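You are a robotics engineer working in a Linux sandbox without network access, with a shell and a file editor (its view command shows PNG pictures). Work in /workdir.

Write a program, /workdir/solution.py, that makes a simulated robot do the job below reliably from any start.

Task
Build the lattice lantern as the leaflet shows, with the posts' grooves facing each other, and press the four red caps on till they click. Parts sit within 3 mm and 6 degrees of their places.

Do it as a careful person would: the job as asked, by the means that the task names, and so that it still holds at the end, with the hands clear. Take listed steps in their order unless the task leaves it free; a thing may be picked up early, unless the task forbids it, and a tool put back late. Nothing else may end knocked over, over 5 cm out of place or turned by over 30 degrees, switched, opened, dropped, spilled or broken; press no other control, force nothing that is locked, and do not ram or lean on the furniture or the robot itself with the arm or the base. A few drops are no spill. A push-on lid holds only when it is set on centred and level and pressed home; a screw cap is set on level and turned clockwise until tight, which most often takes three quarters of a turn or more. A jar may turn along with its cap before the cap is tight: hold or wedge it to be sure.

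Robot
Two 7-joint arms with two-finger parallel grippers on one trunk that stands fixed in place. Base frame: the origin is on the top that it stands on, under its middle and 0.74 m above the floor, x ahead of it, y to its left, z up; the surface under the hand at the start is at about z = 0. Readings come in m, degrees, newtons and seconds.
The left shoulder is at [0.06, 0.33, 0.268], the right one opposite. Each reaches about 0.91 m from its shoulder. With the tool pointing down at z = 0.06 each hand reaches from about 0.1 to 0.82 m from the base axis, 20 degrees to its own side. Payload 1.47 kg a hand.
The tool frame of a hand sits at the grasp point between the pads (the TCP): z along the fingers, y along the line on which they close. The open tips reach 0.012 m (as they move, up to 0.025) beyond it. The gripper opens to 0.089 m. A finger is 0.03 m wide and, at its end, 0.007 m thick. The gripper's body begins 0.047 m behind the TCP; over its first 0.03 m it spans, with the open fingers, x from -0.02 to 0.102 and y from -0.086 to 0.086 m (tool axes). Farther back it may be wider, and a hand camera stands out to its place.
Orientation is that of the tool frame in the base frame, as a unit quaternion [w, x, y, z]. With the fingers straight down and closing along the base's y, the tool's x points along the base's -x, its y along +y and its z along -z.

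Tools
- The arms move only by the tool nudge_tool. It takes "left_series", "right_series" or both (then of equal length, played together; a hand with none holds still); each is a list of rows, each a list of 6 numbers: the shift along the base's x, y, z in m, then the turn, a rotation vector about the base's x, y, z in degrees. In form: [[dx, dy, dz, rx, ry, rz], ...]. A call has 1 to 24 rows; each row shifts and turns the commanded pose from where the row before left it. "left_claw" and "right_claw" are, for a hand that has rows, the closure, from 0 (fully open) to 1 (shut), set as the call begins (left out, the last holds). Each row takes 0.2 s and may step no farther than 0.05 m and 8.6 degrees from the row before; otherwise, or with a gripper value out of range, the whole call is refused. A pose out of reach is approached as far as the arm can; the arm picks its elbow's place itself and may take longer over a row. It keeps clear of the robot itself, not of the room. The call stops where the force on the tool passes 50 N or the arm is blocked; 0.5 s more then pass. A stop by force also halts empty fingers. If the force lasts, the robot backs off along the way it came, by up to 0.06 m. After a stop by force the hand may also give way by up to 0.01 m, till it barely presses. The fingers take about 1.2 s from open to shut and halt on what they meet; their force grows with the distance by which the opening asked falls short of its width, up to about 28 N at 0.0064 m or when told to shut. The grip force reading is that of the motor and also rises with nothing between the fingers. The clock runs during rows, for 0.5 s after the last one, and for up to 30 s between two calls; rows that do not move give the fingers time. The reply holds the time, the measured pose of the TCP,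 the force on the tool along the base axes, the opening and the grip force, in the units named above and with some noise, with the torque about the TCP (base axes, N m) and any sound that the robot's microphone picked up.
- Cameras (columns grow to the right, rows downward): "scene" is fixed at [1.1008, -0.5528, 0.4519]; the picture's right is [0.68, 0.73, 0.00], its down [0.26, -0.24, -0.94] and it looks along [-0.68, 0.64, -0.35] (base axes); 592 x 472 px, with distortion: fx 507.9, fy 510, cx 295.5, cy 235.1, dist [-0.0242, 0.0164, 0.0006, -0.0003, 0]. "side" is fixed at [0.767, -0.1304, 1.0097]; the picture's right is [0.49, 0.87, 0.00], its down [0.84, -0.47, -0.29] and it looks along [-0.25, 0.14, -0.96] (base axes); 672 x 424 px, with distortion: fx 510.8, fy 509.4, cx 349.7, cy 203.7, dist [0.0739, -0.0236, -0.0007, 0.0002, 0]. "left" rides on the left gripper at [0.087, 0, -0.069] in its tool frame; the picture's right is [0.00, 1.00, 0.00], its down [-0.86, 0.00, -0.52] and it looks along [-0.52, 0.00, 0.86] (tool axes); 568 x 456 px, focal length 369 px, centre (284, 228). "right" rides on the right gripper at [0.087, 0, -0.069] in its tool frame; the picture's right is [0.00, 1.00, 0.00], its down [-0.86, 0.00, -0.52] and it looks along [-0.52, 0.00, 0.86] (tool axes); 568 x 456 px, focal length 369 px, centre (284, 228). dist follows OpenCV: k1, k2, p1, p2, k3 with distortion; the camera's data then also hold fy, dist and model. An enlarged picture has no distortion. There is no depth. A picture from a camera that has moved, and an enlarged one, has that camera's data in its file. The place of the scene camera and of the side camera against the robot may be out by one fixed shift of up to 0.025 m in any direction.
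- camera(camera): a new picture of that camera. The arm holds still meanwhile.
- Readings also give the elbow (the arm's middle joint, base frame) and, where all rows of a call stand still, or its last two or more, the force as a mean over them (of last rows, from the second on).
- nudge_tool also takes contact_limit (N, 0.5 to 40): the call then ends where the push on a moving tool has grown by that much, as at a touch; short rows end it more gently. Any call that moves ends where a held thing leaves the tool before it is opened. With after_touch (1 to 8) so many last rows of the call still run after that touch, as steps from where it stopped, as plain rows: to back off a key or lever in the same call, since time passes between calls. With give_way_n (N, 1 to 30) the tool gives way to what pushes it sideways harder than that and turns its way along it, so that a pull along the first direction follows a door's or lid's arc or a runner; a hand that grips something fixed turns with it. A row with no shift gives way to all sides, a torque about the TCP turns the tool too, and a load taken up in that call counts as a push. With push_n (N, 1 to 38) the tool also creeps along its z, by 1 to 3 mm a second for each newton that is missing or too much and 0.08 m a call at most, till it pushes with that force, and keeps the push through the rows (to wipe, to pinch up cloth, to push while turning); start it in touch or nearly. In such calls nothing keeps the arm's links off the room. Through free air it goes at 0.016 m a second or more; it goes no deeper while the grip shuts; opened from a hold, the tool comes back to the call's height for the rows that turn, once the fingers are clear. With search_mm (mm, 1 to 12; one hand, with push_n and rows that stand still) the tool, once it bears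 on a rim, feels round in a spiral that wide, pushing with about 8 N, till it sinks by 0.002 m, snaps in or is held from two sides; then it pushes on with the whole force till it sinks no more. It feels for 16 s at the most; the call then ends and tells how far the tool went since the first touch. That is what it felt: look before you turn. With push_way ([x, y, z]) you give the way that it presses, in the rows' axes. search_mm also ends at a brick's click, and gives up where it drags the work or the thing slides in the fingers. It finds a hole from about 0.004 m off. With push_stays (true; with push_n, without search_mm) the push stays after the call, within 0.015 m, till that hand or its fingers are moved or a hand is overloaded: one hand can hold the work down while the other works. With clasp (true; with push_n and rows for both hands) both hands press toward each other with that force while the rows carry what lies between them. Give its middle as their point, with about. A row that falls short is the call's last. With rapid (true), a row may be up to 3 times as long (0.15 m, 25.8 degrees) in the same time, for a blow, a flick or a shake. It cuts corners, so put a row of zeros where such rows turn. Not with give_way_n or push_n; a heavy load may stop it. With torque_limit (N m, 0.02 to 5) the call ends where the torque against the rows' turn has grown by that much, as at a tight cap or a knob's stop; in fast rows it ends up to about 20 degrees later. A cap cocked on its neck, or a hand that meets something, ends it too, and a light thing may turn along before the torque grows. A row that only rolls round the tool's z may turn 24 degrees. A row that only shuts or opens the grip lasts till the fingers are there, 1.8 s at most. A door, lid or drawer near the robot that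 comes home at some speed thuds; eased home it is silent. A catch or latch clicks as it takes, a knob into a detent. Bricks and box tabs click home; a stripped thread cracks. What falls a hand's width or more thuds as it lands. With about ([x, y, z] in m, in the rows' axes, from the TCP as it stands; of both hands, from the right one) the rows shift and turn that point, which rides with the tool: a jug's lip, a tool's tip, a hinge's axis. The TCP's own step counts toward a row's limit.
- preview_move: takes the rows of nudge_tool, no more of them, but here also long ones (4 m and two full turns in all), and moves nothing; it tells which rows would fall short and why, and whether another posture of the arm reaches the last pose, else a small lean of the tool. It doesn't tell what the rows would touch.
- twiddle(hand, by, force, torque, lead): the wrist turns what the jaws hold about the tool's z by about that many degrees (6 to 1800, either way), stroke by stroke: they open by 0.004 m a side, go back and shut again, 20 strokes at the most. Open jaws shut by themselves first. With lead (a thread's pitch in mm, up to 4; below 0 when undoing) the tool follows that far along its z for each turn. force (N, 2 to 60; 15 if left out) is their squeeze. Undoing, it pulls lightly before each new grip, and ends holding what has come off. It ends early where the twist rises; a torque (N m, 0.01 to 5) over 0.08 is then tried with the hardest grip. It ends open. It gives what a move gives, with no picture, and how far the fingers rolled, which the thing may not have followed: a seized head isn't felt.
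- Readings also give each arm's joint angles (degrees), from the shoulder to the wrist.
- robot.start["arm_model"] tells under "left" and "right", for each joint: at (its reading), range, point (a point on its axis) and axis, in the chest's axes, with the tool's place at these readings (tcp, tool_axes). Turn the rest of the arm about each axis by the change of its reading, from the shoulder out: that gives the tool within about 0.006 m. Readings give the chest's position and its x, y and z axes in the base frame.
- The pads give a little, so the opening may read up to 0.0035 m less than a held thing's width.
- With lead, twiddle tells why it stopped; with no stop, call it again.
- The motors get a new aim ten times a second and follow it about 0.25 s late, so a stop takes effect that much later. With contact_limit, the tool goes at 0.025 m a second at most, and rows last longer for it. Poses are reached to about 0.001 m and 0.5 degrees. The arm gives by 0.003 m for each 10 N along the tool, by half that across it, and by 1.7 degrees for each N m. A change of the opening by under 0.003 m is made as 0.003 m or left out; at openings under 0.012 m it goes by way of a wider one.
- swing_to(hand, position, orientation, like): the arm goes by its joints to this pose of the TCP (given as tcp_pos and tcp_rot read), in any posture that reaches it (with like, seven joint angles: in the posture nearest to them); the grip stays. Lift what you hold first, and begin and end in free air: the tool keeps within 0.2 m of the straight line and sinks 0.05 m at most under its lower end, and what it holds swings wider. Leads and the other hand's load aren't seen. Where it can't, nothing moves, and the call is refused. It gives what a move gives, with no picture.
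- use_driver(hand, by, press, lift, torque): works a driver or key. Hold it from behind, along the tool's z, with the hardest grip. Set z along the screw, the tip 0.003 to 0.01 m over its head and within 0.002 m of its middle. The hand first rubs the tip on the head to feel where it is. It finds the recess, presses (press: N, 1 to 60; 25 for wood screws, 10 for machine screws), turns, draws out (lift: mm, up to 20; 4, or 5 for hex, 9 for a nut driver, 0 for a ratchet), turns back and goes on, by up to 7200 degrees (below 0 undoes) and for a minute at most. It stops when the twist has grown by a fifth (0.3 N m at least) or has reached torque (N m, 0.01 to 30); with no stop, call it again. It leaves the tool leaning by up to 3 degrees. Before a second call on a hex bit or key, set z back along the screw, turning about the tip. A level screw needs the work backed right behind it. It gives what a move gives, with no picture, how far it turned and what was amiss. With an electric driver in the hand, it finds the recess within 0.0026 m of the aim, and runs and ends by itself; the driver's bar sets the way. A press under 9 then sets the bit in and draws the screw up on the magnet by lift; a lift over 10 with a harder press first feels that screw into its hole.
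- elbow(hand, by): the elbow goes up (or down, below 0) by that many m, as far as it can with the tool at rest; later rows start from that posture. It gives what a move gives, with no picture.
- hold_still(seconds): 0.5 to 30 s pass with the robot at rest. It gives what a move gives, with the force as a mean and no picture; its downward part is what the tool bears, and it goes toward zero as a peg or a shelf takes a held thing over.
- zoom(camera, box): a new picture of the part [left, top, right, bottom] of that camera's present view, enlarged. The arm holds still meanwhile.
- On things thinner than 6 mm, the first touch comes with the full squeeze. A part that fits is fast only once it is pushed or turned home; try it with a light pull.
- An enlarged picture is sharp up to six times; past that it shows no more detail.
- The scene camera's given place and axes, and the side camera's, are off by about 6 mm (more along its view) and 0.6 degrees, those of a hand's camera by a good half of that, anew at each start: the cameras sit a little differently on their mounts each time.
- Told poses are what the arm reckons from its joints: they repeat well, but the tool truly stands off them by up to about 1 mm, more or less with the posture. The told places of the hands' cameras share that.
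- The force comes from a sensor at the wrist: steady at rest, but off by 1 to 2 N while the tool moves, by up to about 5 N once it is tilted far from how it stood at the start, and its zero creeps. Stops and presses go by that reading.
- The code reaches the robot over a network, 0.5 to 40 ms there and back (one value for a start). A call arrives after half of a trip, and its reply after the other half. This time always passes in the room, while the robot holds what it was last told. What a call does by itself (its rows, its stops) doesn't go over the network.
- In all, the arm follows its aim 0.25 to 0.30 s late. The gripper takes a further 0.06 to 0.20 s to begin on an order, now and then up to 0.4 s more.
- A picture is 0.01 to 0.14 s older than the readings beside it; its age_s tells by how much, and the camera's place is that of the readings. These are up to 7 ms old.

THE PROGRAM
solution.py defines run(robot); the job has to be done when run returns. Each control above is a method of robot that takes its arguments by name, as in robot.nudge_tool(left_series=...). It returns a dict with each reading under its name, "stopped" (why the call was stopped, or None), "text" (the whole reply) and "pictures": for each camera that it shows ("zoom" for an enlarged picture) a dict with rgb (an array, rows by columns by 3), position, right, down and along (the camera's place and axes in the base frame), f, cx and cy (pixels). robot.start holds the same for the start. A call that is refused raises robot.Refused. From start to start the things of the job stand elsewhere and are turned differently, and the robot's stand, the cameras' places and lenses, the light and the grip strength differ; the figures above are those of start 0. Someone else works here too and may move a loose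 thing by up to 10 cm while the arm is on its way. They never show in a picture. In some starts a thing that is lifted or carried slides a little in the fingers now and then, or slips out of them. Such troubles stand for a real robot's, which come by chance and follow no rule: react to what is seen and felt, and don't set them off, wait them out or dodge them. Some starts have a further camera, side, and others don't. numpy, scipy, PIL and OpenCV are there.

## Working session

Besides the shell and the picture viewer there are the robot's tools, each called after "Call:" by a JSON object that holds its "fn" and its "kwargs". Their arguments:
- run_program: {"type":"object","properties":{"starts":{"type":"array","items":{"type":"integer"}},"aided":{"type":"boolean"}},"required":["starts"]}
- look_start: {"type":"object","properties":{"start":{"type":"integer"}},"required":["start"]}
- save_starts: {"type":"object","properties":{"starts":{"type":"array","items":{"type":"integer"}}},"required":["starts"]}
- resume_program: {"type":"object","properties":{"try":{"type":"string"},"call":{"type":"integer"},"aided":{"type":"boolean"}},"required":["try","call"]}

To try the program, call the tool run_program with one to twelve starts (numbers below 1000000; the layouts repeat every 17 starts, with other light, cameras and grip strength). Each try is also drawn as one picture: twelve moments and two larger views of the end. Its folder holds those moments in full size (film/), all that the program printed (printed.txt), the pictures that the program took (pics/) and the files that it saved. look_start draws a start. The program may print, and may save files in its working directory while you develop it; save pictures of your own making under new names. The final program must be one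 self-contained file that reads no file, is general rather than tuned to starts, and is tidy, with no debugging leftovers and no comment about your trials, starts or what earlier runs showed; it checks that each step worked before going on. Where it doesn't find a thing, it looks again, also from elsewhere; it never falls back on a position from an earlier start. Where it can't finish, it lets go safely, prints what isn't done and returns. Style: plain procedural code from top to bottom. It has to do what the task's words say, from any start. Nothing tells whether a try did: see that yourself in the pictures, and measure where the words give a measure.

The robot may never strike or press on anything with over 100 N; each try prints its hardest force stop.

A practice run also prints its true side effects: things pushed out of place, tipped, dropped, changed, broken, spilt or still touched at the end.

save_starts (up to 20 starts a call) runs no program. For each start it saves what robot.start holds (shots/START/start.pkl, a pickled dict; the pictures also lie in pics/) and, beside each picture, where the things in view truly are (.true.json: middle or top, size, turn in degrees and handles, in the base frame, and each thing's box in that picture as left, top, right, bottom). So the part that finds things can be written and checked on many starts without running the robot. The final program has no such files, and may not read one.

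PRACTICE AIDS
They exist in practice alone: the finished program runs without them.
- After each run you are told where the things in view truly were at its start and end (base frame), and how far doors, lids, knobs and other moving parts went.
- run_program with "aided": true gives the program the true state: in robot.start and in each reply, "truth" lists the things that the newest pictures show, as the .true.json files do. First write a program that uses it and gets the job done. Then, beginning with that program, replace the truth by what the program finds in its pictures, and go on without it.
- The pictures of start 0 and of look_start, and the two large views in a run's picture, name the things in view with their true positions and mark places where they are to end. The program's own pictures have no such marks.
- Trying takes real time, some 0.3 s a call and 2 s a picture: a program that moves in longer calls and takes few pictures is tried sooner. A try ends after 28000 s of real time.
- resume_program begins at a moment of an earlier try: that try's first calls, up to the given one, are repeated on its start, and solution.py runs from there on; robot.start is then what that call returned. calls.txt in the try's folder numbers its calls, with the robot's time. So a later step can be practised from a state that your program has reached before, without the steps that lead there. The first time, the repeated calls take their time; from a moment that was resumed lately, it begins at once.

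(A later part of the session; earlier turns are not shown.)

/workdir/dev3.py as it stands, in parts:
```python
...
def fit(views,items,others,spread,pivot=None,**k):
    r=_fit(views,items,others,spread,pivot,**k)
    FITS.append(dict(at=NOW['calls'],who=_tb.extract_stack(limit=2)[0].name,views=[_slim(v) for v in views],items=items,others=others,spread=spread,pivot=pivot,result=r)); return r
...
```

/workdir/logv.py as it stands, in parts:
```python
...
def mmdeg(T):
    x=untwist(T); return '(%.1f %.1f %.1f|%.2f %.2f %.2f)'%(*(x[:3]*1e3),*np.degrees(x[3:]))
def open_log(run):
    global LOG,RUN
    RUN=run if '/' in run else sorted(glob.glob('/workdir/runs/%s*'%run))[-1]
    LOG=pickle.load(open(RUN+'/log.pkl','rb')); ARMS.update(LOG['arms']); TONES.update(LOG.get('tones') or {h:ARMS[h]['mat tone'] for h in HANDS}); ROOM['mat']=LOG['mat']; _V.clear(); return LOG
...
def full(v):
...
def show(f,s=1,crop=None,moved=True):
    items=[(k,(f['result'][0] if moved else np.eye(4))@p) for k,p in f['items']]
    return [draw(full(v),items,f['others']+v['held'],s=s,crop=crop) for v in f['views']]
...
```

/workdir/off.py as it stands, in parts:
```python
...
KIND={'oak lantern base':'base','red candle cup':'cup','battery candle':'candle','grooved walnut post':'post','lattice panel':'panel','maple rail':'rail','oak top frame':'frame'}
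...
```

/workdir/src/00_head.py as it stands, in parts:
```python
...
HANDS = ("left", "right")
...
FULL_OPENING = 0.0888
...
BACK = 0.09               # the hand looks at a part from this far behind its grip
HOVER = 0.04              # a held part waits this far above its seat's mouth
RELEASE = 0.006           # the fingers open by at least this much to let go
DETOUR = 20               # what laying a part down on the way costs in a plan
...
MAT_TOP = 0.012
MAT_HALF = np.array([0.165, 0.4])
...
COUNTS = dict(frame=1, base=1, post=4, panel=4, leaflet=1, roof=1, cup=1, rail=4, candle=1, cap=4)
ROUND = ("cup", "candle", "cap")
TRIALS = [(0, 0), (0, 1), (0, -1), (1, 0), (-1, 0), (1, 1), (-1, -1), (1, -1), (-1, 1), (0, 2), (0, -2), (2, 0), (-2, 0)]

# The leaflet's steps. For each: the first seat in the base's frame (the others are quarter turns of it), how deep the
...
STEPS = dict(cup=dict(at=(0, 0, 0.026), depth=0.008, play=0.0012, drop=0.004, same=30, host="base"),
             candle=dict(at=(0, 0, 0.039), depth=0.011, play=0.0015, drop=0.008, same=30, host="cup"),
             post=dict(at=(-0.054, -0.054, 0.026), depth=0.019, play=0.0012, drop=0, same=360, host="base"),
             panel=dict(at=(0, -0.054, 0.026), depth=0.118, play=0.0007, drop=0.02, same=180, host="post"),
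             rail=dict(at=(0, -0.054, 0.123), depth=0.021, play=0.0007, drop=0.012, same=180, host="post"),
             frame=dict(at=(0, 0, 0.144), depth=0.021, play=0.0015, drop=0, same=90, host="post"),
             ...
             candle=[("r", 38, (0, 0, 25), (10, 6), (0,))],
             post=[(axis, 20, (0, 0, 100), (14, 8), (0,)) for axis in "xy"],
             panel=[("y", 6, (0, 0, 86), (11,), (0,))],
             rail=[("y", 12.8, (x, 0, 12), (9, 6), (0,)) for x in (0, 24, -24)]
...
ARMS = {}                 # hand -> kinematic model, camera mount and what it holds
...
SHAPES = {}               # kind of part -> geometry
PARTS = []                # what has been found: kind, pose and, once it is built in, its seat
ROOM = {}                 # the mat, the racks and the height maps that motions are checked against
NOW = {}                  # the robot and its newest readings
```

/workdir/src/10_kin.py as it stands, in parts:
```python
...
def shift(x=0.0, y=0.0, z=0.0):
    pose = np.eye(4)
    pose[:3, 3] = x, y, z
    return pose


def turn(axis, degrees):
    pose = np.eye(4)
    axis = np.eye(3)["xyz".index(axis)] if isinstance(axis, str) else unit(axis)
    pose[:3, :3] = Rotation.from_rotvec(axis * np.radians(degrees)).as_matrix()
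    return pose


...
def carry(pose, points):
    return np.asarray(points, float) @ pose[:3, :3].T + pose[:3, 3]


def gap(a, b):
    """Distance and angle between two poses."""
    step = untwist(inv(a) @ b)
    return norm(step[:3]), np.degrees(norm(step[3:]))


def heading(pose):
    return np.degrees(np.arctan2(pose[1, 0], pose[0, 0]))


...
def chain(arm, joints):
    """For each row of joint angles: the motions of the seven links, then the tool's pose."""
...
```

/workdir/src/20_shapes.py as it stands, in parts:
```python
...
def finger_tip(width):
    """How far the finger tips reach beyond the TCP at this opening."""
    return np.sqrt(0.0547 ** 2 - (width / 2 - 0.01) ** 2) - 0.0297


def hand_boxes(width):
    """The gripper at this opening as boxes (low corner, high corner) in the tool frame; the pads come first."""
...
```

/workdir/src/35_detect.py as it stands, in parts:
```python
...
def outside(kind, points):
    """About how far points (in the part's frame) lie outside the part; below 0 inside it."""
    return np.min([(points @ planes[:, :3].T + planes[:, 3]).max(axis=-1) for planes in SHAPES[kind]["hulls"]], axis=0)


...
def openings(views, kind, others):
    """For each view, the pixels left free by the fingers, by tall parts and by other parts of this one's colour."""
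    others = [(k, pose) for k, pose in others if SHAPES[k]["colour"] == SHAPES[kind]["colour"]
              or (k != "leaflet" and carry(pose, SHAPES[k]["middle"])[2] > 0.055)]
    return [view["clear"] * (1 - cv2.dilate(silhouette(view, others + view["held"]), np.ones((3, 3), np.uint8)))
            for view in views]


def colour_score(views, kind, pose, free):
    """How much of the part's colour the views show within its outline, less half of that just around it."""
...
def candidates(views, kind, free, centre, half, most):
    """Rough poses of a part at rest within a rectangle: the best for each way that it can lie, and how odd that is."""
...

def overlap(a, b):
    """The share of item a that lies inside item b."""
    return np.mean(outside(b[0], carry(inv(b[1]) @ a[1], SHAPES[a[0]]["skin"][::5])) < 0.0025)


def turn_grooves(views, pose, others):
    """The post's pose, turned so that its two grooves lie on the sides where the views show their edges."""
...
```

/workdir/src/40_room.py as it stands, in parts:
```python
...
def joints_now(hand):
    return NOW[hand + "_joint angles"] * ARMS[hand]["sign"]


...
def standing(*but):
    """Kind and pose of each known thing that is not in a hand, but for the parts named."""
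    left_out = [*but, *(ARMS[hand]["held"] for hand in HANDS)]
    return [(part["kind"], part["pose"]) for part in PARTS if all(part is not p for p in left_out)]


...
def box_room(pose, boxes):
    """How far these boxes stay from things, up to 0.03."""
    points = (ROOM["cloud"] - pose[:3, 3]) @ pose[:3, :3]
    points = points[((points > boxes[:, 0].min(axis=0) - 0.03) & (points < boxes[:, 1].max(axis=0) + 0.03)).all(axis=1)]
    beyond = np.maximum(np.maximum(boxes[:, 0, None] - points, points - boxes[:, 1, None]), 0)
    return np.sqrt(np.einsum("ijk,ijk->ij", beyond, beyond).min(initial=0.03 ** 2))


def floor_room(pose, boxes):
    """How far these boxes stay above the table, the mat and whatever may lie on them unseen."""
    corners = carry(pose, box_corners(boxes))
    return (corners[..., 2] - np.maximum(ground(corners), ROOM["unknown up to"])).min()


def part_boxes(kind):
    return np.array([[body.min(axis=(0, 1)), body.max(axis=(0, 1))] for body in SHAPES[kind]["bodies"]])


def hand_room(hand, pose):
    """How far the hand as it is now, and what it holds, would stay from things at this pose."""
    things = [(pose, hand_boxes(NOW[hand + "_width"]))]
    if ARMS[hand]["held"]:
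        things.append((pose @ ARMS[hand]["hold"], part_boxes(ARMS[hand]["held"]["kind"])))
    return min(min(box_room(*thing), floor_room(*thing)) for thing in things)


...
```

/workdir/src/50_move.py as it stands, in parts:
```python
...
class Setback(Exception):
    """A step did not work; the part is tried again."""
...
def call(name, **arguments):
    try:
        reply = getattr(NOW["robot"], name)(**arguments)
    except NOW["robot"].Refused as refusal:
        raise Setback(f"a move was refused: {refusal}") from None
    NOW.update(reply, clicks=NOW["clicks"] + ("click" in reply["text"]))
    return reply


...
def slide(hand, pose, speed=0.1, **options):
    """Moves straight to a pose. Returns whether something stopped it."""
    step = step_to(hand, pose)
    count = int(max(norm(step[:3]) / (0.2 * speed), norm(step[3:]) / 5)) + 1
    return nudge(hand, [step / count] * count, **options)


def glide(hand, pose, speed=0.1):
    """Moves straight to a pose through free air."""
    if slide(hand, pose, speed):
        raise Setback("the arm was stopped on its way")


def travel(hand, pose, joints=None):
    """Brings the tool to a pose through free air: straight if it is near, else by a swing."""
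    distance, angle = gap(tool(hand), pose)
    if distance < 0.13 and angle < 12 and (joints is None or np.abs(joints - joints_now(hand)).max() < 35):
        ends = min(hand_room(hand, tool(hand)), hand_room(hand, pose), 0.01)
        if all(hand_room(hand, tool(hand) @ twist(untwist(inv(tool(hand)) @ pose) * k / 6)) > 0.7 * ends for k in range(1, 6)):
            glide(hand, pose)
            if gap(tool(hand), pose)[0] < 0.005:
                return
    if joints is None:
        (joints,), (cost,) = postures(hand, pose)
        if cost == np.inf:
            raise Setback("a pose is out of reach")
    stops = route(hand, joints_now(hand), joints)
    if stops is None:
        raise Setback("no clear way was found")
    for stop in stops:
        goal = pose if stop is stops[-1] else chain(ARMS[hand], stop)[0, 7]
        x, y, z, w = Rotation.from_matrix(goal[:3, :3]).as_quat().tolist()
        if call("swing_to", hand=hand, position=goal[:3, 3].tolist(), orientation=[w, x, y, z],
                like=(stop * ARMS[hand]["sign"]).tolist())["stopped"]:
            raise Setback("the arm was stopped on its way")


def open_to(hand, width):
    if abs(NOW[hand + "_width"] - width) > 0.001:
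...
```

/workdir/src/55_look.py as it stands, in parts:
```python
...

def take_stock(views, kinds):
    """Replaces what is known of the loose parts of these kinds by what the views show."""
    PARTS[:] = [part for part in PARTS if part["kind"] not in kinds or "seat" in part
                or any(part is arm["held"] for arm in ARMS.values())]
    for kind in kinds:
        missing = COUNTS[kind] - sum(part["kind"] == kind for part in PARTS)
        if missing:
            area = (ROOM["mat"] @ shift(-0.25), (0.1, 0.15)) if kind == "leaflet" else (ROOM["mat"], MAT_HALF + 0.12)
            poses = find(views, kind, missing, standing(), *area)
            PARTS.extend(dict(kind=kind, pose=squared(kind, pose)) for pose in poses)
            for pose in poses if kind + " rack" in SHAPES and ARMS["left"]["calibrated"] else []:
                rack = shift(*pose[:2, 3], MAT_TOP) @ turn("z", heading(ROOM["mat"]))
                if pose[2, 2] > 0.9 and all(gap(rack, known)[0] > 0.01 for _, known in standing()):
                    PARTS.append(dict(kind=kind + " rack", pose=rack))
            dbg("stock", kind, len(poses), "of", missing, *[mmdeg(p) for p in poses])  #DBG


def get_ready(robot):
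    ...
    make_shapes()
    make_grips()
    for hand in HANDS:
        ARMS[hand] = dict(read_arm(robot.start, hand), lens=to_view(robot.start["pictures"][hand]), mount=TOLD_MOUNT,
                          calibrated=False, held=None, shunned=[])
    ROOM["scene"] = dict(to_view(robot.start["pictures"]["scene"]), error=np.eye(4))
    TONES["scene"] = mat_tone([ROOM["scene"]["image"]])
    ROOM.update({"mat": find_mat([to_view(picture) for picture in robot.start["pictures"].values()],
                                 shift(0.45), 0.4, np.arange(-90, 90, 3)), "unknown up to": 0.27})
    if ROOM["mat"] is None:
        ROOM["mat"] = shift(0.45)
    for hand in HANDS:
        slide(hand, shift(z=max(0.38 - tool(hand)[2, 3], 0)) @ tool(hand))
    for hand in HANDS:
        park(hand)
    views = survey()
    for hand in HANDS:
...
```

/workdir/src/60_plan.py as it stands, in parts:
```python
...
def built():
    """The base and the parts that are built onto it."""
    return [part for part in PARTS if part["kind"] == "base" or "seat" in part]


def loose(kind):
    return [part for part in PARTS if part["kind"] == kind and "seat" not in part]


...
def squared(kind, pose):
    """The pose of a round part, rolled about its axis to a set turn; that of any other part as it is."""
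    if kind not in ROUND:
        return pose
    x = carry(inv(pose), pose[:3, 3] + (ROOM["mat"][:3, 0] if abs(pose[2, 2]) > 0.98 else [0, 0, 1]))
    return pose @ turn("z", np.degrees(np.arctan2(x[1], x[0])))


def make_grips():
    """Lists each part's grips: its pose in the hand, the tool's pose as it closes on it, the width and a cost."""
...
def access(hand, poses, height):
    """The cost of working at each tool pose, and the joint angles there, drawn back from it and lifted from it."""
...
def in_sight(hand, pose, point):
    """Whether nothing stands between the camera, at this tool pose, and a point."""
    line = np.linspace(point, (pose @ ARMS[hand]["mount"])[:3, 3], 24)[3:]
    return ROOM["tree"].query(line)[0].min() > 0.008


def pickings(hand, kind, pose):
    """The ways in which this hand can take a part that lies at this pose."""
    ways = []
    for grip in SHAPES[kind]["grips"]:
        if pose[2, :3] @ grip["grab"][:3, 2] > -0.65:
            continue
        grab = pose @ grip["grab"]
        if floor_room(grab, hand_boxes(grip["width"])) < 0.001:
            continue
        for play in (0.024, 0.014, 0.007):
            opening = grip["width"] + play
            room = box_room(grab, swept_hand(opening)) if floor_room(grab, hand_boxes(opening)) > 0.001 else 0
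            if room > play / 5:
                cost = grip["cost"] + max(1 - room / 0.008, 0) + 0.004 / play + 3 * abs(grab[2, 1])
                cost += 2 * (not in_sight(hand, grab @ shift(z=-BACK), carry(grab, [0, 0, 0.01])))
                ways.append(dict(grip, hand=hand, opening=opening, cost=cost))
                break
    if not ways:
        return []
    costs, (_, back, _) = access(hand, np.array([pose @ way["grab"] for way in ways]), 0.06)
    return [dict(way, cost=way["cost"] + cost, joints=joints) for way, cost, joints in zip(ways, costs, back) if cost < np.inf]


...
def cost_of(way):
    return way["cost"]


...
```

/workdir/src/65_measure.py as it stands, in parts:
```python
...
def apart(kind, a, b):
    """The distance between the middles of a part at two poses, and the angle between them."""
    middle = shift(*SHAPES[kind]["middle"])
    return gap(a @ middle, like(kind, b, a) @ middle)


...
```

```bash
cd /workdir && cut -c1-230 runs/013_start3/dbg.txt | sed -n '215,310p'; cat runs/013_start3/printed.txt
```

```text
[672 828s] seated rail [-0.4  0.7 -1.3] 1.2366 [0.8, 0.79]  vs truth [-1.6, -0.7, -1.0] yaw 0.3
[672 828s] -- checkpoint
[672 828s] FETCH rail right seat 1 cost 2.9419 hold (-3.1 0.0 30.5|-178.46 0.00 -23.49) open 0.0368
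[680 839s]    scores rail [(1.63, 0), (1.71, 0), (1.13, 0.05)]
[680 839s] measured rail (257.1 315.2 -0.5|6.01 20.49 131.53) -> (263.8 318.0 2.6|0.07 0.19 132.54)  vs truth [-0.1, 0.0, 2.6] yaw 0.5
[680 839s] SETBACK the rail lies otherwise than it seemed
[680 839s] -- checkpoint
[680 839s] FETCH rail right seat 1 cost 1.5089 hold (0.0 -0.0 27.9|180.00 -0.00 -0.00) open 0.0368
[687 846s]    scores rail [(1.66, 0), (1.67, 0), (1.18, 0.05)]
[687 846s] measured rail (263.8 318.0 2.6|0.07 0.19 132.54) -> (264.0 317.5 -0.4|0.50 -1.46 132.47)  vs truth [0.0, -0.7, -0.4] yaw 0.5
[692 851s] last look 2.4951 0.9468
[695 856s] gripped 0.0128 off [-0.4  0.3 -0.7 -0.3 -0.1  0. ] [0.0, 0.0, 0.1]
[696 858s] -- checkpoint
[697 859s] DELIVER rail seat 1 rise 0.0 q [ 40.  15.   0.  99.   0.  66. 130.]
[706 869s] lantern ('(0.6 -0.1 1.2|-0.01 -0.00 0.08)', 0.81) ('(0.5 -0.0 1.1|-0.01 -0.00 0.06)', 0.82)
[706 869s]   host post (-0.2 0.2 -0.1|-0.06 0.02 -0.37) 0.8718 total (0.4 0.5 -0.0|-0.19 -0.00 -1.02)  vs truth [-0.2, 0.4, 1.4] yaw -0.6
[706 869s]   host post (-0.3 -0.1 -0.2|-0.10 0.02 2.56) 0.9253 total (0.4 -0.0 -0.2|-0.21 -0.02 0.34)  vs truth [0.5, -0.1, 1.1] yaw 0.7
[706 869s] seat rail sights [10.9 10.9  9.5 10.1  8.7  8.9] moved [ 0.4  0.3 -0.1] -0.023 base  vs truth [-0.4, -0.2, 1.4] yaw 0.4
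[709 872s] hold rail ('(2.6 0.1 -1.8|0.25 -0.06 -0.10)', 0.87) ('(2.7 0.1 -2.0|0.26 0.01 -0.09)', 0.87)  vs truth [-0.2, 1.3, 0.0] yaw 0.4 vs truth [-0.3, -1.3, 1.9] yaw 0.5
[715 878s] feel (0, 0) off [-0.1 -0.4 -0.2  0.3 -0.1 -0.1] sunk 0.0774 force [ 0.2 -0.3  0.8] [ 5.  0. -1.]
[722 886s] feel (0, 1) off [-0.3  0.  -0.6  0.  -0.  -0.1] sunk 0.4901 force [0.2 0.2 0.6] [-1.  1. -1.]
[729 893s] feel (0, -1) off [-0.3 -0.3  0.2  0.1 -0.5 -0.4] sunk 0.0718 force [ 0.1 -0.2  1. ] [ 3. -1.  0.]
[736 901s] feel (1, 0) off [ 0.1 -0.1  0.4  0.  -0.4  0.1] sunk 6.9929 force [ 0.  -0.1  0. ] [ 0. -1.  0.]
[739 905s] push 5 short 2.6238 force [-0.1  0.   3.3]
[741 907s] push 15 short 2.4768 force [-0.2 -0.6  6.1]
[751 917s] seated rail [0.7 1.1 0. ] 1.1621 [0.82, 0.83]  vs truth [0.4, 0.1, 1.4] yaw 0.2
[751 917s] -- checkpoint
[751 917s] FETCH rail right seat 3 cost 3.3738 hold (3.1 -0.0 30.5|178.46 -0.00 -23.49) open 0.0268
[751 917s] SETBACK no clear way was found
[751 917s] -- checkpoint
[751 917s] FETCH rail right seat 3 cost 3.6265 hold (0.0 0.0 30.9|-0.00 -180.00 -0.00) open 0.0268
[760 928s]    scores rail [(1.81, 0), (1.81, 0), (0.48, 0), (0.41, 0), (1.29, 0.05), (0.38, 0.05)]
[760 928s] measured rail (305.2 66.8 10.5|0.91 2.80 107.57) -> (306.9 67.7 12.8|-0.82 -0.31 107.11)  vs truth [-0.2, -0.3, 0.8] yaw 0.1
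[765 933s] last look 0.7561 0.9279
[768 938s] gripped 0.0128 off [-0.1 -0.1 -0.6  0.2  0.1 -0.3] [-0.2, 0.2, 0.4]
[769 940s] -- checkpoint
[770 941s] DELIVER rail seat 3 rise 0.0 q [ 48.  -0.   0. 117.   0.  63. -42.]
[779 951s] lantern ('(-0.0 0.3 -0.5|0.00 -0.00 0.08)', 0.85) ('(-0.1 0.3 -0.4|0.00 0.00 0.09)', 0.83)
[779 951s]   host post (0.1 0.1 0.1|0.19 0.04 0.73) 0.9195 total (0.5 0.7 -0.2|0.03 0.06 0.21)  vs truth [-0.4, 0.3, 0.9] yaw 0.7
[779 951s]   host post (0.1 0.0 -0.0|0.05 0.07 -0.96) 0.84 total (0.2 0.3 0.2|0.15 0.08 0.15)  vs truth [0.2, 0.0, 1.1] yaw 0.6
[779 951s] seat rail sights [10.8 10.8  9.6 10.   8.4  8.9] moved [ 0.3  0.5 -0. ] -0.1708 base  vs truth [-0.4, 0.1, 1.0] yaw 0.5
[782 954s] hold rail ('(0.8 0.1 -1.4|0.60 0.50 -0.14)', 0.88) ('(0.7 0.4 -3.3|0.63 -2.10 -0.51)', 0.88)  vs truth [0.4, 0.1, 0.2] yaw 0.3 vs truth [0.4, 1.0, 1.6] yaw 0.5
[788 960s] feel (0, 0) off [-0.2  0.1 -0.1 -0.  -0.2  0. ] sunk -0.2668 force [-0.2  0.4  0.5] [-9. -7.  0.]
[795 967s] feel (0, 1) off [-0.3 -0.2 -0.7  0.1 -0.1 -0.3] sunk -0.1671 force [0.1 0.  0.4] [-4. -2. -1.]
[802 976s] feel (0, -1) off [-0.1  0.4 -0.4 -0.2  0.3 -0.3] sunk 6.8306 force [0.2 0.1 0.1] [-2. -1. -1.]
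[805 980s] push 5 short 2.2202 force [ 0.  -0.4  3.3]
[815 989s] seated rail [-0.2 -0.  -0.3] 1.0681 [0.79, 0.82]  vs truth [-0.6, 0.5, 0.7] yaw -0.0
[815 989s] -- checkpoint
[815 989s] FETCH frame left seat 0 cost 0.3261 hold (0.0 -55.0 25.6|-0.00 -180.00 -0.00) open 0.066
[823 998s]    scores frame [(1.67, 0), (1.67, 0), (0.86, 0), (0.43, 0), (0.69, 0)]
[823 998s] measured frame (409.6 -163.1 12.0|0.09 -0.42 90.16) -> (409.8 -162.7 11.7|0.01 -0.03 0.14)  vs truth [-0.2, 0.3, -0.3] yaw 0.1
[828 1002s] last look 0.2498 0.9823
[831 1008s] SETBACK the fingers met something beside the frame
[831 1008s] -- checkpoint
[831 1008s] FETCH frame right seat 0 cost 0.43 hold (0.0 55.0 25.6|-0.00 -180.00 0.00) open 0.066
[839 1018s]    scores frame [(1.01, 0), (1.88, 0), (0.63, 0), (0.84, 0), (0.8, 0)]
[839 1018s] measured frame (409.8 -162.7 11.7|-0.02 -0.03 90.14) -> (437.1 -148.8 12.4|0.01 0.08 0.13)  vs truth [0.1, 0.2, 0.4] yaw 0.1
[839 1018s] SETBACK the frame lies otherwise than it seemed
[839 1018s] -- checkpoint
[839 1018s] FETCH frame right seat 0 cost 0.329 hold (0.0 55.0 25.6|-0.00 -180.00 0.00) open 0.066
[846 1024s]    scores frame [(1.83, 0), (1.84, 0), (0.98, 0), (0.91, 0), (0.73, 0)]
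[846 1024s] measured frame (437.1 -148.8 12.4|0.07 0.06 90.13) -> (437.0 -148.8 12.5|-0.08 0.02 0.12)  vs truth [0.0, 0.2, 0.5] yaw 0.1
[851 1029s] last look 0.1463 0.9158
[854 1034s] gripped 0.0419 off [-0.2  0.2 -0.1 -0.2 -0.3 -0.4] [-0.1, 0.3, 0.4]
[855 1036s] -- checkpoint
[856 1037s] DELIVER frame seat 0 rise 0.0 q [48. 14.  0. 97.  0. 69. 47.]
[865 1045s] lantern ('(0.9 -0.2 0.5|0.00 -0.00 -0.05)', 0.81) ('(0.9 -0.2 0.5|0.00 -0.00 -0.07)', 0.82)
[865 1045s]   host post (0.0 0.0 0.0|0.00 0.00 0.00) 0.0 total (0.5 0.7 -0.2|0.03 0.06 0.21)  vs truth [0.5, 0.2, 1.4] yaw 0.6
[865 1045s]   host post (0.1 0.2 -0.0|-0.03 -0.09 -0.26) 0.9216 total (0.3 0.5 0.2|0.11 -0.01 -0.11)  vs truth [1.2, 0.1, 1.6] yaw 0.3
[865 1045s]   host post (-0.3 -0.0 -0.0|0.01 0.05 0.41) 0.8611 total (0.3 0.6 -0.1|-0.19 0.04 -0.61)  vs truth [0.3, 0.6, 1.5] yaw -0.2
[865 1045s]   host post (-0.4 0.2 0.0|0.04 0.04 -0.39) 0.881 total (0.0 0.3 -0.2|-0.17 0.02 -0.05)  vs truth [0.9, 0.3, 1.2] yaw 0.4
[865 1045s] seat frame sights [10.2 10.2 10.   8.4  9.4  8.6  9. ] moved [ 0.3  0.5 -0.1] -0.0968 base  vs truth [0.4, -0.0, 1.5] yaw 0.4
[868 1047s] hold frame ('(-0.2 0.2 0.0|0.38 0.27 -0.02)', 0.93) ('(-0.2 0.2 0.0|0.40 0.28 -0.02)', 0.93)  vs truth [-0.2, 0.2, 0.7] yaw 0.4 vs truth [-0.4, 0.1, 0.3] yaw 0.4
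[874 1055s] feel (0, 0) off [ 0.6  0.4 -0.2  0.2 -0.  -0. ] sunk 5.8824 force [-0.1  0.1 -0.2] [ 8. -3.  0.]
[877 1059s] push 5 short 0.6608 force [-0.2  0.2  2.8]
[887 1068s] seated frame [ 0.3  0.5 -1.1] 0.1358 [0.96, 0.96]  vs truth [-0.2, 0.2, 0.4] yaw 0.3
[887 1068s] -- checkpoint
[887 1068s] FETCH cap right seat 0 cost 1.5667 hold (10.0 -0.0 25.0|155.88 -90.00 -0.00) open 0.0444
[895 1104s]    scores cap [(1.47, 0), (1.94, 0), (1.26, 0.1)]
[895 1104s] measured cap (589.8 102.7 14.1|5.60 2.24 0.11) -> (586.8 108.8 25.8|49.73 84.55 -48.77) 
[895 1104s] SETBACK the cap lies otherwise than it seemed
[895 1104s] -- checkpoint
[895 1104s] FETCH cap right seat 1 cost 4.114 hold (-18.0 -0.0 17.0|-90.73 52.38 -90.73) open 0.0444
[902 1138s]    scores cap [(1.84, 0), (1.84, 0), (1.18, 0.1)]
[902 1138s] measured cap (586.8 108.8 25.8|83.74 42.74 0.41) -> (586.4 108.8 25.1|51.04 83.91 -48.21) 
[907 1143s] last look 1.3039 0.9444
[910 1148s] gripped 0.0198 off [-0.1  0.2 -0.1 -0.1  0.1  0.3] [-0.3, 0.1, 0.5]
[911 1150s] -- checkpoint
[912 1151s] DELIVER cap seat 1 rise 0.002 q [   7.   47.    0.   79.   65.  120. -133.]
[914 1154s] REFUSED swing_to a move was refused: it found no way there; nothing moved
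[914 1154s] SETBACK a move was refused: it found no way there; nothing moved
[914 1154s] -- checkpoint
[915 1155s] DELIVER cap seat 1 rise 0.002 q [   5.   35.    0.   99.   71.  108. -137.]
[917 1157s] REFUSED swing_to a move was refused: it found no way there; nothing moved
[917 1157s] SETBACK a move was refused: it found no way there; nothing moved
[917 1157s] -- checkpoint
Trying again: the rail lies otherwise than it seemed.
Trying again: no clear way was found.
Trying again: the fingers met something beside the frame.
Trying again: the frame lies otherwise than it seemed.
Trying again: the cap lies otherwise than it seemed.
Trying again: a move was refused: it found no way there; nothing moved.
Trying again: a move was refused: it found no way there; nothing moved.
Traceback (most recent call last):
  File "solution.py", line 1749, in run
    try: _run(robot)
         ~~~~^^^^^^^
  File "solution.py", line 1684, in run
    if not build(kind):
           ~~~~~^^^^^^
  File "solution.py", line 1663, in build
    hand = holder()
  File "solution.py", line 1737, in holder
    if NOW.get('setbacks',0)>MAXSET: raise RuntimeError('too many setbacks')
                                     ^^^^^^^^^^^^^^^^^^^^^^^^^^^^^^^^^^^^^^^
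RuntimeError: too many setbacks

real 1379 cpu 211 calls 917 sim 1157.2
```

```bash
cd /workdir && grep -n -i -E "left the tool|SOUND|SETBACK" runs/013_start*/dbg.txt | cut -c1-220; head -5 runs/013_start3/calls.txt | cut -c1-200; grep -E "^(886|887|888) " runs/013_start3/calls.txt | cut -c1-200; tail -3 runs/013_start3/calls.txt | cut -c1-200
```

```text
runs/013_start1/dbg.txt:236:[745 917s] SETBACK the rail does not sit right
runs/013_start1/dbg.txt:241:[753 932s] SETBACK the rail is not where it was
runs/013_start1/dbg.txt:268:[835 1030s] SETBACK the rail is not where it was
runs/013_start1/dbg.txt:276:[861 1058s] SETBACK no rail can be gripped where it lies
runs/013_start1/dbg.txt:293:[920 1143s] SETBACK the rail is not where it was
runs/013_start1/dbg.txt:319:[1024 1280s] SETBACK no rail can be gripped where it lies
runs/013_start1/dbg.txt:333:[1076 1350s] SETBACK no rail can be gripped where it lies
runs/013_start2/dbg.txt:41:[113 168s] SETBACK no candle can be gripped where it lies
runs/013_start2/dbg.txt:56:[139 198s] SETBACK no candle can be gripped where it lies
runs/013_start2/dbg.txt:255:[758 988s] STOPPED swing_to stopped (right hand): the held thing left the tool; the commanded pose is now the measured one
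runs/013_start2/dbg.txt:256:[758 988s] SOUND heard thud
runs/013_start2/dbg.txt:258:[758 988s] SETBACK the arm was stopped on its way
runs/013_start2/dbg.txt:280:[843 1098s] SETBACK the rail does not sit right
runs/013_start2/dbg.txt:285:[851 1112s] SETBACK the rail is not where it was
runs/013_start2/dbg.txt:318:[998 1280s] SETBACK the rail did not go in
runs/013_start2/dbg.txt:339:[1102 1390s] SETBACK the rail did not go in
runs/013_start3/dbg.txt:220:[680 839s] SETBACK the rail lies otherwise than it seemed
runs/013_start3/dbg.txt:243:[751 917s] SETBACK no clear way was found
runs/013_start3/dbg.txt:267:[831 1008s] SETBACK the fingers met something beside the frame
runs/013_start3/dbg.txt:272:[839 1018s] SETBACK the frame lies otherwise than it seemed
runs/013_start3/dbg.txt:295:[895 1104s] SETBACK the cap lies otherwise than it seemed
runs/013_start3/dbg.txt:305:[914 1154s] SETBACK a move was refused: it found no way there; nothing moved
runs/013_start3/dbg.txt:309:[917 1157s] SETBACK a move was refused: it found no way there; nothing moved
runs/013_start5/dbg.txt:161:[531 643s] SETBACK the panel did not go in
runs/013_start5/dbg.txt:182:[635 748s] SETBACK the panel did not go in
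runs/013_start5/dbg.txt:203:[739 852s] SETBACK the panel did not go in
runs/013_start5/dbg.txt:224:[843 956s] SETBACK the panel did not go in
runs/013_start5/dbg.txt:245:[947 1064s] SETBACK the panel did not go in
runs/013_start5/dbg.txt:266:[1051 1173s] SETBACK the panel did not go in
runs/013_start5/dbg.txt:287:[1155 1282s] SETBACK the panel did not go in
1 1.8 s nudge_tool
2 2.5 s nudge_tool
3 6.3 s swing_to
4 10.0 s swing_to
5 12.2 s swing_to
886 1068.2 s nudge_tool
887 1068.2 s zoom
888 1099.8 s swing_to
913 1153.6 s swing_to
914 1155.3 s nudge_tool
915 1157.2 s swing_to
```

```bash
cd /workdir && cp -r src /tmp/src_013 && python - <<'EOF'
import re
def sub(f,a,b,n=1):
    s=open('src/'+f).read(); assert s.count(a)>=1,(f,a); assert n==0 or s.count(a)==n,(f,a,s.count(a)); open('src/'+f,'w').write(s.replace(a,b))
# head
sub('00_head.py','HOVER = 0.04              # a held part waits this far above its seat\'s mouth\n','HOVER = 0.055             # a held part waits this far above its seat\'s mouth\nSAG = 0.025               # a held part may have slid down this far in the fingers\n')
sub('00_head.py','''TRIALS = [(0, 0), (0, 1), (0, -1), (1, 0), (-1, 0), (1, 1), (-1, -1), (1, -1), (-1, 1), (0, 2), (0, -2), (2, 0), (-2, 0)]
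''','''
# Where a part is tried beside its seat's middle, in units of the seat's play: one row for each new measurement.
TRIALS = [[(0, 0), (0, 1), (0, -1), (1, 0), (-1, 0)],
          [(0, 0), (1, 1), (-1, -1), (1, -1), (-1, 1)],
          [(0, 0), (0, 2), (0, -2), (2, 0), (-2, 0)]]
''')
sub('00_head.py','post=[(axis, 20, (0, 0, 100), (14, 8), (0,))','post=[(axis, 20, (0, 0, 92), (14, 8), (0,))')
sub('00_head.py','panel=[("y", 6, (0, 0, 86), (11,), (0,))],','panel=[("y", 6, (0, 0, 86), (24, 11), (0,))],')
# room
sub('40_room.py','''    things = [(pose, hand_boxes(NOW[hand + "_width"]))]
    if ARMS[hand]["held"]:
        things.append((pose @ ARMS[hand]["hold"], part_boxes(ARMS[hand]["held"]["kind"])))
    return min(min(box_room(*thing), floor_room(*thing)) for thing in things)
''','''    arm, things = ARMS[hand], [(pose, hand_boxes(NOW[hand + "_width"]))]
    if arm["held"]:
        things += [(shift(z=-sag) @ pose @ arm["hold"], part_boxes(arm["held"]["kind"])) for sag in (0, SAG)]
    rooms = [min(box_room(*thing), floor_room(*thing)) for thing in things]
    return min(*rooms[:2], max(rooms[-1], 0) + 0.008)
''')
# move
sub('50_move.py','''    NOW.update(reply, clicks=NOW["clicks"] + ("click" in reply["text"]))
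''','''    NOW.update(reply, clicks=NOW["clicks"] + ("click" in str(reply.get("heard"))))
''')
sub('50_move.py','''    """Moves straight to a pose through free air."""
    if slide(hand, pose, speed):
        raise Setback("the arm was stopped on its way")
''','''    """Moves straight to a pose through free air. With a part in the hand, it minds the slightest touch."""
    if slide(hand, pose, speed, **(dict(contact_limit=6) if ARMS[hand]["held"] else {})):
        raise Setback("the arm was stopped on its way")


def swing(hand, joints, pose):
    """Swings by the joints to this posture and tool pose, in pieces that keep the tool near a straight line."""
    for count in (1, 2, 3, 5):
        stops = np.linspace(joints_now(hand), joints, 10 * count + 1)
        poses = chain(ARMS[hand], stops)[:, 7]
        pieces = [poses[first:first + 11, :3, 3] for first in range(0, 10 * count, 10)]
        if all(piece[:, 2].min() > piece[[0, -1], 2].min() - 0.03
               and norm(piece - np.linspace(piece[0], piece[-1], 11), axis=1).max() < 0.15 for piece in pieces):
            break
    for stop, goal in zip(stops[10::10], [*poses[10:-1:10], pose]):
        x, y, z, w = Rotation.from_matrix(goal[:3, :3]).as_quat().tolist()
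        if call("swing_to", hand=hand, position=goal[:3, 3].tolist(), orientation=[w, x, y, z],
                like=(stop * ARMS[hand]["sign"]).tolist())["stopped"]:
            raise Setback("the arm was stopped on its way")
''')
sub('50_move.py','''        goal = pose if stop is stops[-1] else chain(ARMS[hand], stop)[0, 7]
        x, y, z, w = Rotation.from_matrix(goal[:3, :3]).as_quat().tolist()
        if call("swing_to", hand=hand, position=goal[:3, 3].tolist(), orientation=[w, x, y, z],
                like=(stop * ARMS[hand]["sign"]).tolist())["stopped"]:
            raise Setback("the arm was stopped on its way")


def open_to''','''        swing(hand, stop, pose if stop is stops[-1] else chain(ARMS[hand], stop)[0, 7])


def open_to''')
# plan
sub('60_plan.py','''        if floor_room(grab, hand_boxes(grip["width"])) < 0.001:
            continue
''','''        back = grab @ shift(z=-BACK)
        if floor_room(grab, hand_boxes(grip["width"])) < 0.001 or box_room(back, hand_boxes(FULL_OPENING)) < 0.006:
            continue
''')
sub('60_plan.py','not in_sight(hand, grab @ shift(z=-BACK), carry','not in_sight(hand, back, carry')
sub('60_plan.py','''    costs, (_, back, _) = access(hand, np.array([pose @ way["grab"] for way in ways]), 0.06)
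    return [dict(way, cost=way["cost"] + cost, joints=joints) for way, cost, joints in zip(ways, costs, back) if cost < np.inf]''','''    costs, (_, drawn, _) = access(hand, np.array([pose @ way["grab"] for way in ways]), 0.06)
    return [dict(way, cost=way["cost"] + cost, joints=joints) for way, cost, joints in zip(ways, costs, drawn) if cost < np.inf]''')
EOF
grep -n "finger_tip" src/*.py | head; python - <<'EOF'
exec(open('/workdir/off.py').read())
print([round(finger_tip(w/1000)*1000,1) for w in (0,6,12.8,20,38,42,51,88.8)])
EOF
```

```text
src/20_shapes.py:129:def finger_tip(width):
src/20_shapes.py:136:    y, z = width / 2, finger_tip(width)
src/60_plan.py:38:                at, back = middle @ facing @ turn("y", pitch), shift(aside / 1000, 0, depth / 1000 - finger_tip(width / 1000))
src/70_steps.py:122:    poses = np.array([shift(*top) @ pointing(heading(part["pose"]) + yaw) @ shift(z=-finger_tip(0)) for yaw in range(0, 360, 30)])
[np.float64(24.1), np.float64(24.6), np.float64(24.9), np.float64(25.0), np.float64(24.3), np.float64(23.9), np.float64(22.8), np.float64(12.8)]
```

```bash
cd /workdir && cat > /tmp/ed.py <<'EOF'
def sub(f,a,b,n=1):
    s=open('/workdir/src/'+f).read(); assert s.count(a)>=1,(f,a); assert n==0 or s.count(a)==n,(f,a,s.count(a)); open('/workdir/src/'+f,'w').write(s.replace(a,b))
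import re
def setfn(f,name,new):
    """replace (or delete) a top-level function"""
    s=open('/workdir/src/'+f).read()
    m=re.search(r'^def %s\(.*?(?=^\S|\Z)'%name,s,re.S|re.M) if False else None
    lines=s.split('\n'); i=[k for k,l in enumerate(lines) if l.startswith('def %s('%name)]; assert len(i)==1,(f,name,i); i=i[0]; j=i+1
    while j<len(lines) and (lines[j]=='' or lines[j][0]==' '): j+=1
    out=lines[:i]+(new.strip('\n').split('\n')+['',''] if new.strip() else [])+lines[j:]
    open('/workdir/src/'+f,'w').write('\n'.join(out).rstrip('\n')+'\n\n\n')
EOF
python - <<'EOF'
exec(open('/tmp/ed.py').read())
setfn('35_detect.py','overlap','''
def overlap(a, b):
    """The share of item a that lies inside item b, or close to it if they have the same colour."""
    margin = 0.0025 if SHAPES[a[0]]["colour"] == SHAPES[b[0]]["colour"] else -0.001
    return np.mean(outside(b[0], carry(inv(b[1]) @ a[1], SHAPES[a[0]]["skin"][::5])) < margin)
''')
setfn('35_detect.py','find','''
def scored_fits(views, kind, others, tries, pivot=None):
    """Fits a part from each (pose, spread, handicap). Returns (cost, pose, support, handicap), the best first."""
    free, fitted = openings(views, kind, others), []
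    for pose, spread, handicap in tries:
        motion, support, _ = fit(views, [(kind, pose)], others, spread, pivot)
        fitted.append(dict(cost=2 + handicap - support - colour_score(views, kind, motion @ pose, free),
                           pose=motion @ pose, support=support, handicap=handicap))
    return sorted(fitted, key=cost_of)


def find(views, kind, count, others, centre, half, guesses=()):
    """The poses of up to count parts of this kind that the views show within a rectangle, besides the others."""
    starts = [*guesses, *candidates(views, kind, openings(views, kind, others), centre, half, 2 * count + 2)]
    fitted = scored_fits(views, kind, others, [(pose, SHAPES[kind]["doubt"], oddness) for pose, oddness in starts])
    if kind in STEPS:
        poor = [entry for entry in fitted[:2 * count + 1] if 0.4 < entry["cost"] < 1.5]
        fitted += scored_fits(views, kind, others, [(entry["pose"], LEANING, entry["handicap"] + 0.1) for entry in poor])
    dbg('   scores', kind, [(round(2 - float(f["cost"]), 2), round(f["handicap"], 2)) for f in fitted]) if len(views) < 4 else 0  #DBG
    poses, rivals = [], [item for item in others if item[0] not in (kind + " rack", STEPS.get(kind, {}).get("host"))]
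    for entry in sorted(fitted, key=cost_of):
        item = (kind, entry["pose"])
        if entry["cost"] < 1.2 and all(overlap(item, rival) < 0.2 for rival in rivals + [(kind, p) for p in poses]):
            poses.append(entry["pose"])
    return [turn_grooves(views, pose, others) if kind == "post" else pose for pose in poses[:count]]
''')
sub('35_detect.py','Returns (cost, pose, support, handicap), the best first.','Returns the fits, the best first.')
setfn('60_plan.py','cost_of','')
sub('35_detect.py','def scored_fits(','''def cost_of(choice):
    return choice["cost"]


def scored_fits(''')
sub('00_head.py','ROUND = ("cup", "candle", "cap")\n','''ROUND = ("cup", "candle", "cap")
LEANING = (4, 4, 5, 20, 20, 8)      # how far off (mm, degrees) a part may be that leans on something
''')
setfn('55_look.py','take_stock','''
def take_stock(views, kinds, guesses=()):
    """Replaces what is known of the loose parts of these kinds by what the views show."""
    kept = [part for part in PARTS if part["kind"] not in kinds or "seat" in part
            or any(part is arm["held"] for arm in ARMS.values())]
    guesses = [*guesses, *standing(*kept)]
    PARTS[:] = kept
    for kind in kinds:
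        missing = COUNTS[kind] - sum(part["kind"] == kind for part in PARTS)
        if not missing:
            continue
        area = (ROOM["mat"] @ shift(-0.25), (0.1, 0.15)) if kind == "leaflet" else (ROOM["mat"], MAT_HALF + 0.12)
        doubted = [pose for name, pose in ROOM["doubted"] if name == kind]
        poses = find(views, kind, missing + len(doubted), standing(), *area, [(p, 0) for name, p in guesses if name == kind])
        poses = ([pose for pose in poses if all(apart(kind, pose, p)[0] > 0.012 for p in doubted)] or poses)[:missing]
        PARTS.extend(dict(kind=kind, pose=squared(kind, pose)) for pose in poses)
        for pose in poses if kind + " rack" in SHAPES and ARMS["left"]["calibrated"] and len(built()) < 2 else []:
            rack = shift(*pose[:2, 3], MAT_TOP) @ turn("z", heading(ROOM["mat"]))
            if pose[2, 2] > 0.9 and all(gap(rack, known)[0] > 0.01 for _, known in standing()):
                PARTS.append(dict(kind=kind + " rack", pose=rack))
        dbg("stock", kind, len(poses), "of", missing, *[mmdeg(p) for p in poses])  #DBG
''')
sub('55_look.py','np.arange(-90, 90, 3)), "unknown up to": 0.27})','np.arange(-90, 90, 3)), "unknown up to": 0.27, "doubted": []})')
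EOF
cat > /tmp/t1.py <<'EOF'
exec(open('/workdir/logv.py').read())
def dbg(*a): pass
make_grips()
for run in sys.argv[1:]:
    open_log(run); V=[full(v) for v in LOG['survey']]
    for h in HANDS: ARMS[h].update(held=None,calibrated=True)
    PARTS[:]=[]; ROOM['unknown up to']=0; ROOM['doubted']=[]; t=time.time(); take_stock(V,tuple(COUNTS))
    truth=[c[3]['truth'] for c in LOG['calls'] if 'truth' in c[3]]
    T={}
    for tr in truth[:60]:
        for x in tr:
            if x['name'] in KIND and 'centre' in x: T[(x['name'],tuple(np.round(x['centre'],2)))]=x
    print('==',run,round(time.time()-t),{k:len(loose(k)) for k in COUNTS if len(loose(k))!=COUNTS[k]})
    for p in PARTS:
        k=p['kind']
        if k in('cap','roof','rail','cup','candle'):
            m=carry(p['pose'],SHAPES[k]['middle']); ts=[x for x in T.values() if KIND[x['name']]==k]
            e=min([m-x['centre'] for x in ts],key=norm)*1e3 if ts else ''
            tilt=np.degrees(np.arccos(p['pose'][2,2]))
            if k in('cap','roof') or tilt>4 or norm(e)>3: print('  ',k,(m*1e3).round(),'tilt %.0f'%tilt,e)
EOF
(python /tmp/t1.py 011_start0 011_start10 011_start12 011_start13 > /tmp/o1 2>&1 & python /tmp/t1.py 011_start15 011_start4 011_start7 011_start8 > /tmp/o2 2>&1; wait); cat /tmp/o1 /tmp/o2
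```

```text
== 011_start0 32 {}
   roof [610. -18.  36.] tilt 0 
   rail [271. 289.  17.] tilt 9 [ 0.38 -0.93  0.37]
   cap [467. 409.  21.] tilt 92 
   cap [591. 114.  23.] tilt 93 
   cap [556. 384.  22.] tilt 87 
   cap [625. 381.  21.] tilt 74 
== 011_start10 32 {}
   roof [562.  20.  34.] tilt 0 
   cup [ 643. -350.   18.] tilt 16 [ 4.16 -1.22 -1.69]
   rail [402. 153.  20.] tilt 4 [ 0.48  0.26 -1.64]
   rail [313. 208.  25.] tilt 2 [1.56 0.14 2.62]
   cap [583. 290.  23.] tilt 94 
   cap [585. 365.  23.] tilt 92 
   cap [ 588. -163.   27.] tilt 3 
   cap [623. -51.  22.] tilt 90 
== 011_start12 33 {}
   roof [626. 172.  34.] tilt 2 
   rail [329. 144.  12.] tilt 2 [-1.5   1.23  5.48]
   cap [597. 512.  24.] tilt 94 
   cap [646. 295.  22.] tilt 88 
   cap [619. 254.  29.] tilt 11 
   cap [701. 453.  13.] tilt 68 
== 011_start13 29 {}
   roof [605. -42.  33.] tilt 1 
   rail [616. 107.  16.] tilt 1 [ 0.61 -2.53 -6.27]
   rail [587. 169.  18.] tilt 11 [ 0.84 -0.89 -3.81]
   rail [549. 406.   1.] tilt 1 [-0.27  2.09 -9.17]
   rail [553. 202.  21.] tilt 7 [ 1.47 -1.88 -0.64]
   cap [820. 173.  19.] tilt 88 
   cap [776. 212.  19.] tilt 82 
   cap [702.  38.  21.] tilt 81 
   cap [699. 129.  20.] tilt 82 
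== 011_start15 27 {}
   roof [625. 170.  34.] tilt 1 
   cap [590. 540.  22.] tilt 92 
   cap [677. 473.  22.] tilt 84 
   cap [667. 284.  21.] tilt 91 
   cap [668. 244.  22.] tilt 88 
== 011_start4 27 {}
   roof [615. -51.  35.] tilt 1 
   rail [642. 219.   8.] tilt 8 [0.63 0.07 1.28]
   cap [553. 155.  22.] tilt 77 
   cap [536. 323.  23.] tilt 91 
   cap [582. 364.  24.] tilt 88 
   cap [539.  80.  24.] tilt 89 
== 011_start7 31 {}
   roof [621. -45.  34.] tilt 0 
   rail [491.  86.  25.] tilt 6 [-0.66  0.9   2.65]
   rail [608.  60.  19.] tilt 2 [ 0.47 -0.04 -2.96]
   rail [278.  49.   7.] tilt 92 [-0.34  0.08 -0.23]
   cap [562. 264.  21.] tilt 92 
   cap [625. 254.  21.] tilt 77 
   cap [ 607. -175.   22.] tilt 80 
   cap [528.  96.  24.] tilt 102 
== 011_start8 31 {}
   roof [562.  10.  36.] tilt 1 
   rail [637. 165.  21.] tilt 20 [-0.87 -0.71  0.69]
   candle [ 666. -118.   24.] tilt 5 [-8.23 -0.    4.66]
   cap [558. 370.  22.] tilt 94 
   cap [605. 295.  20.] tilt 87 
   cap [612. 242.  19.] tilt 78 
   cap [534. 153.  24.] tilt 89 
```

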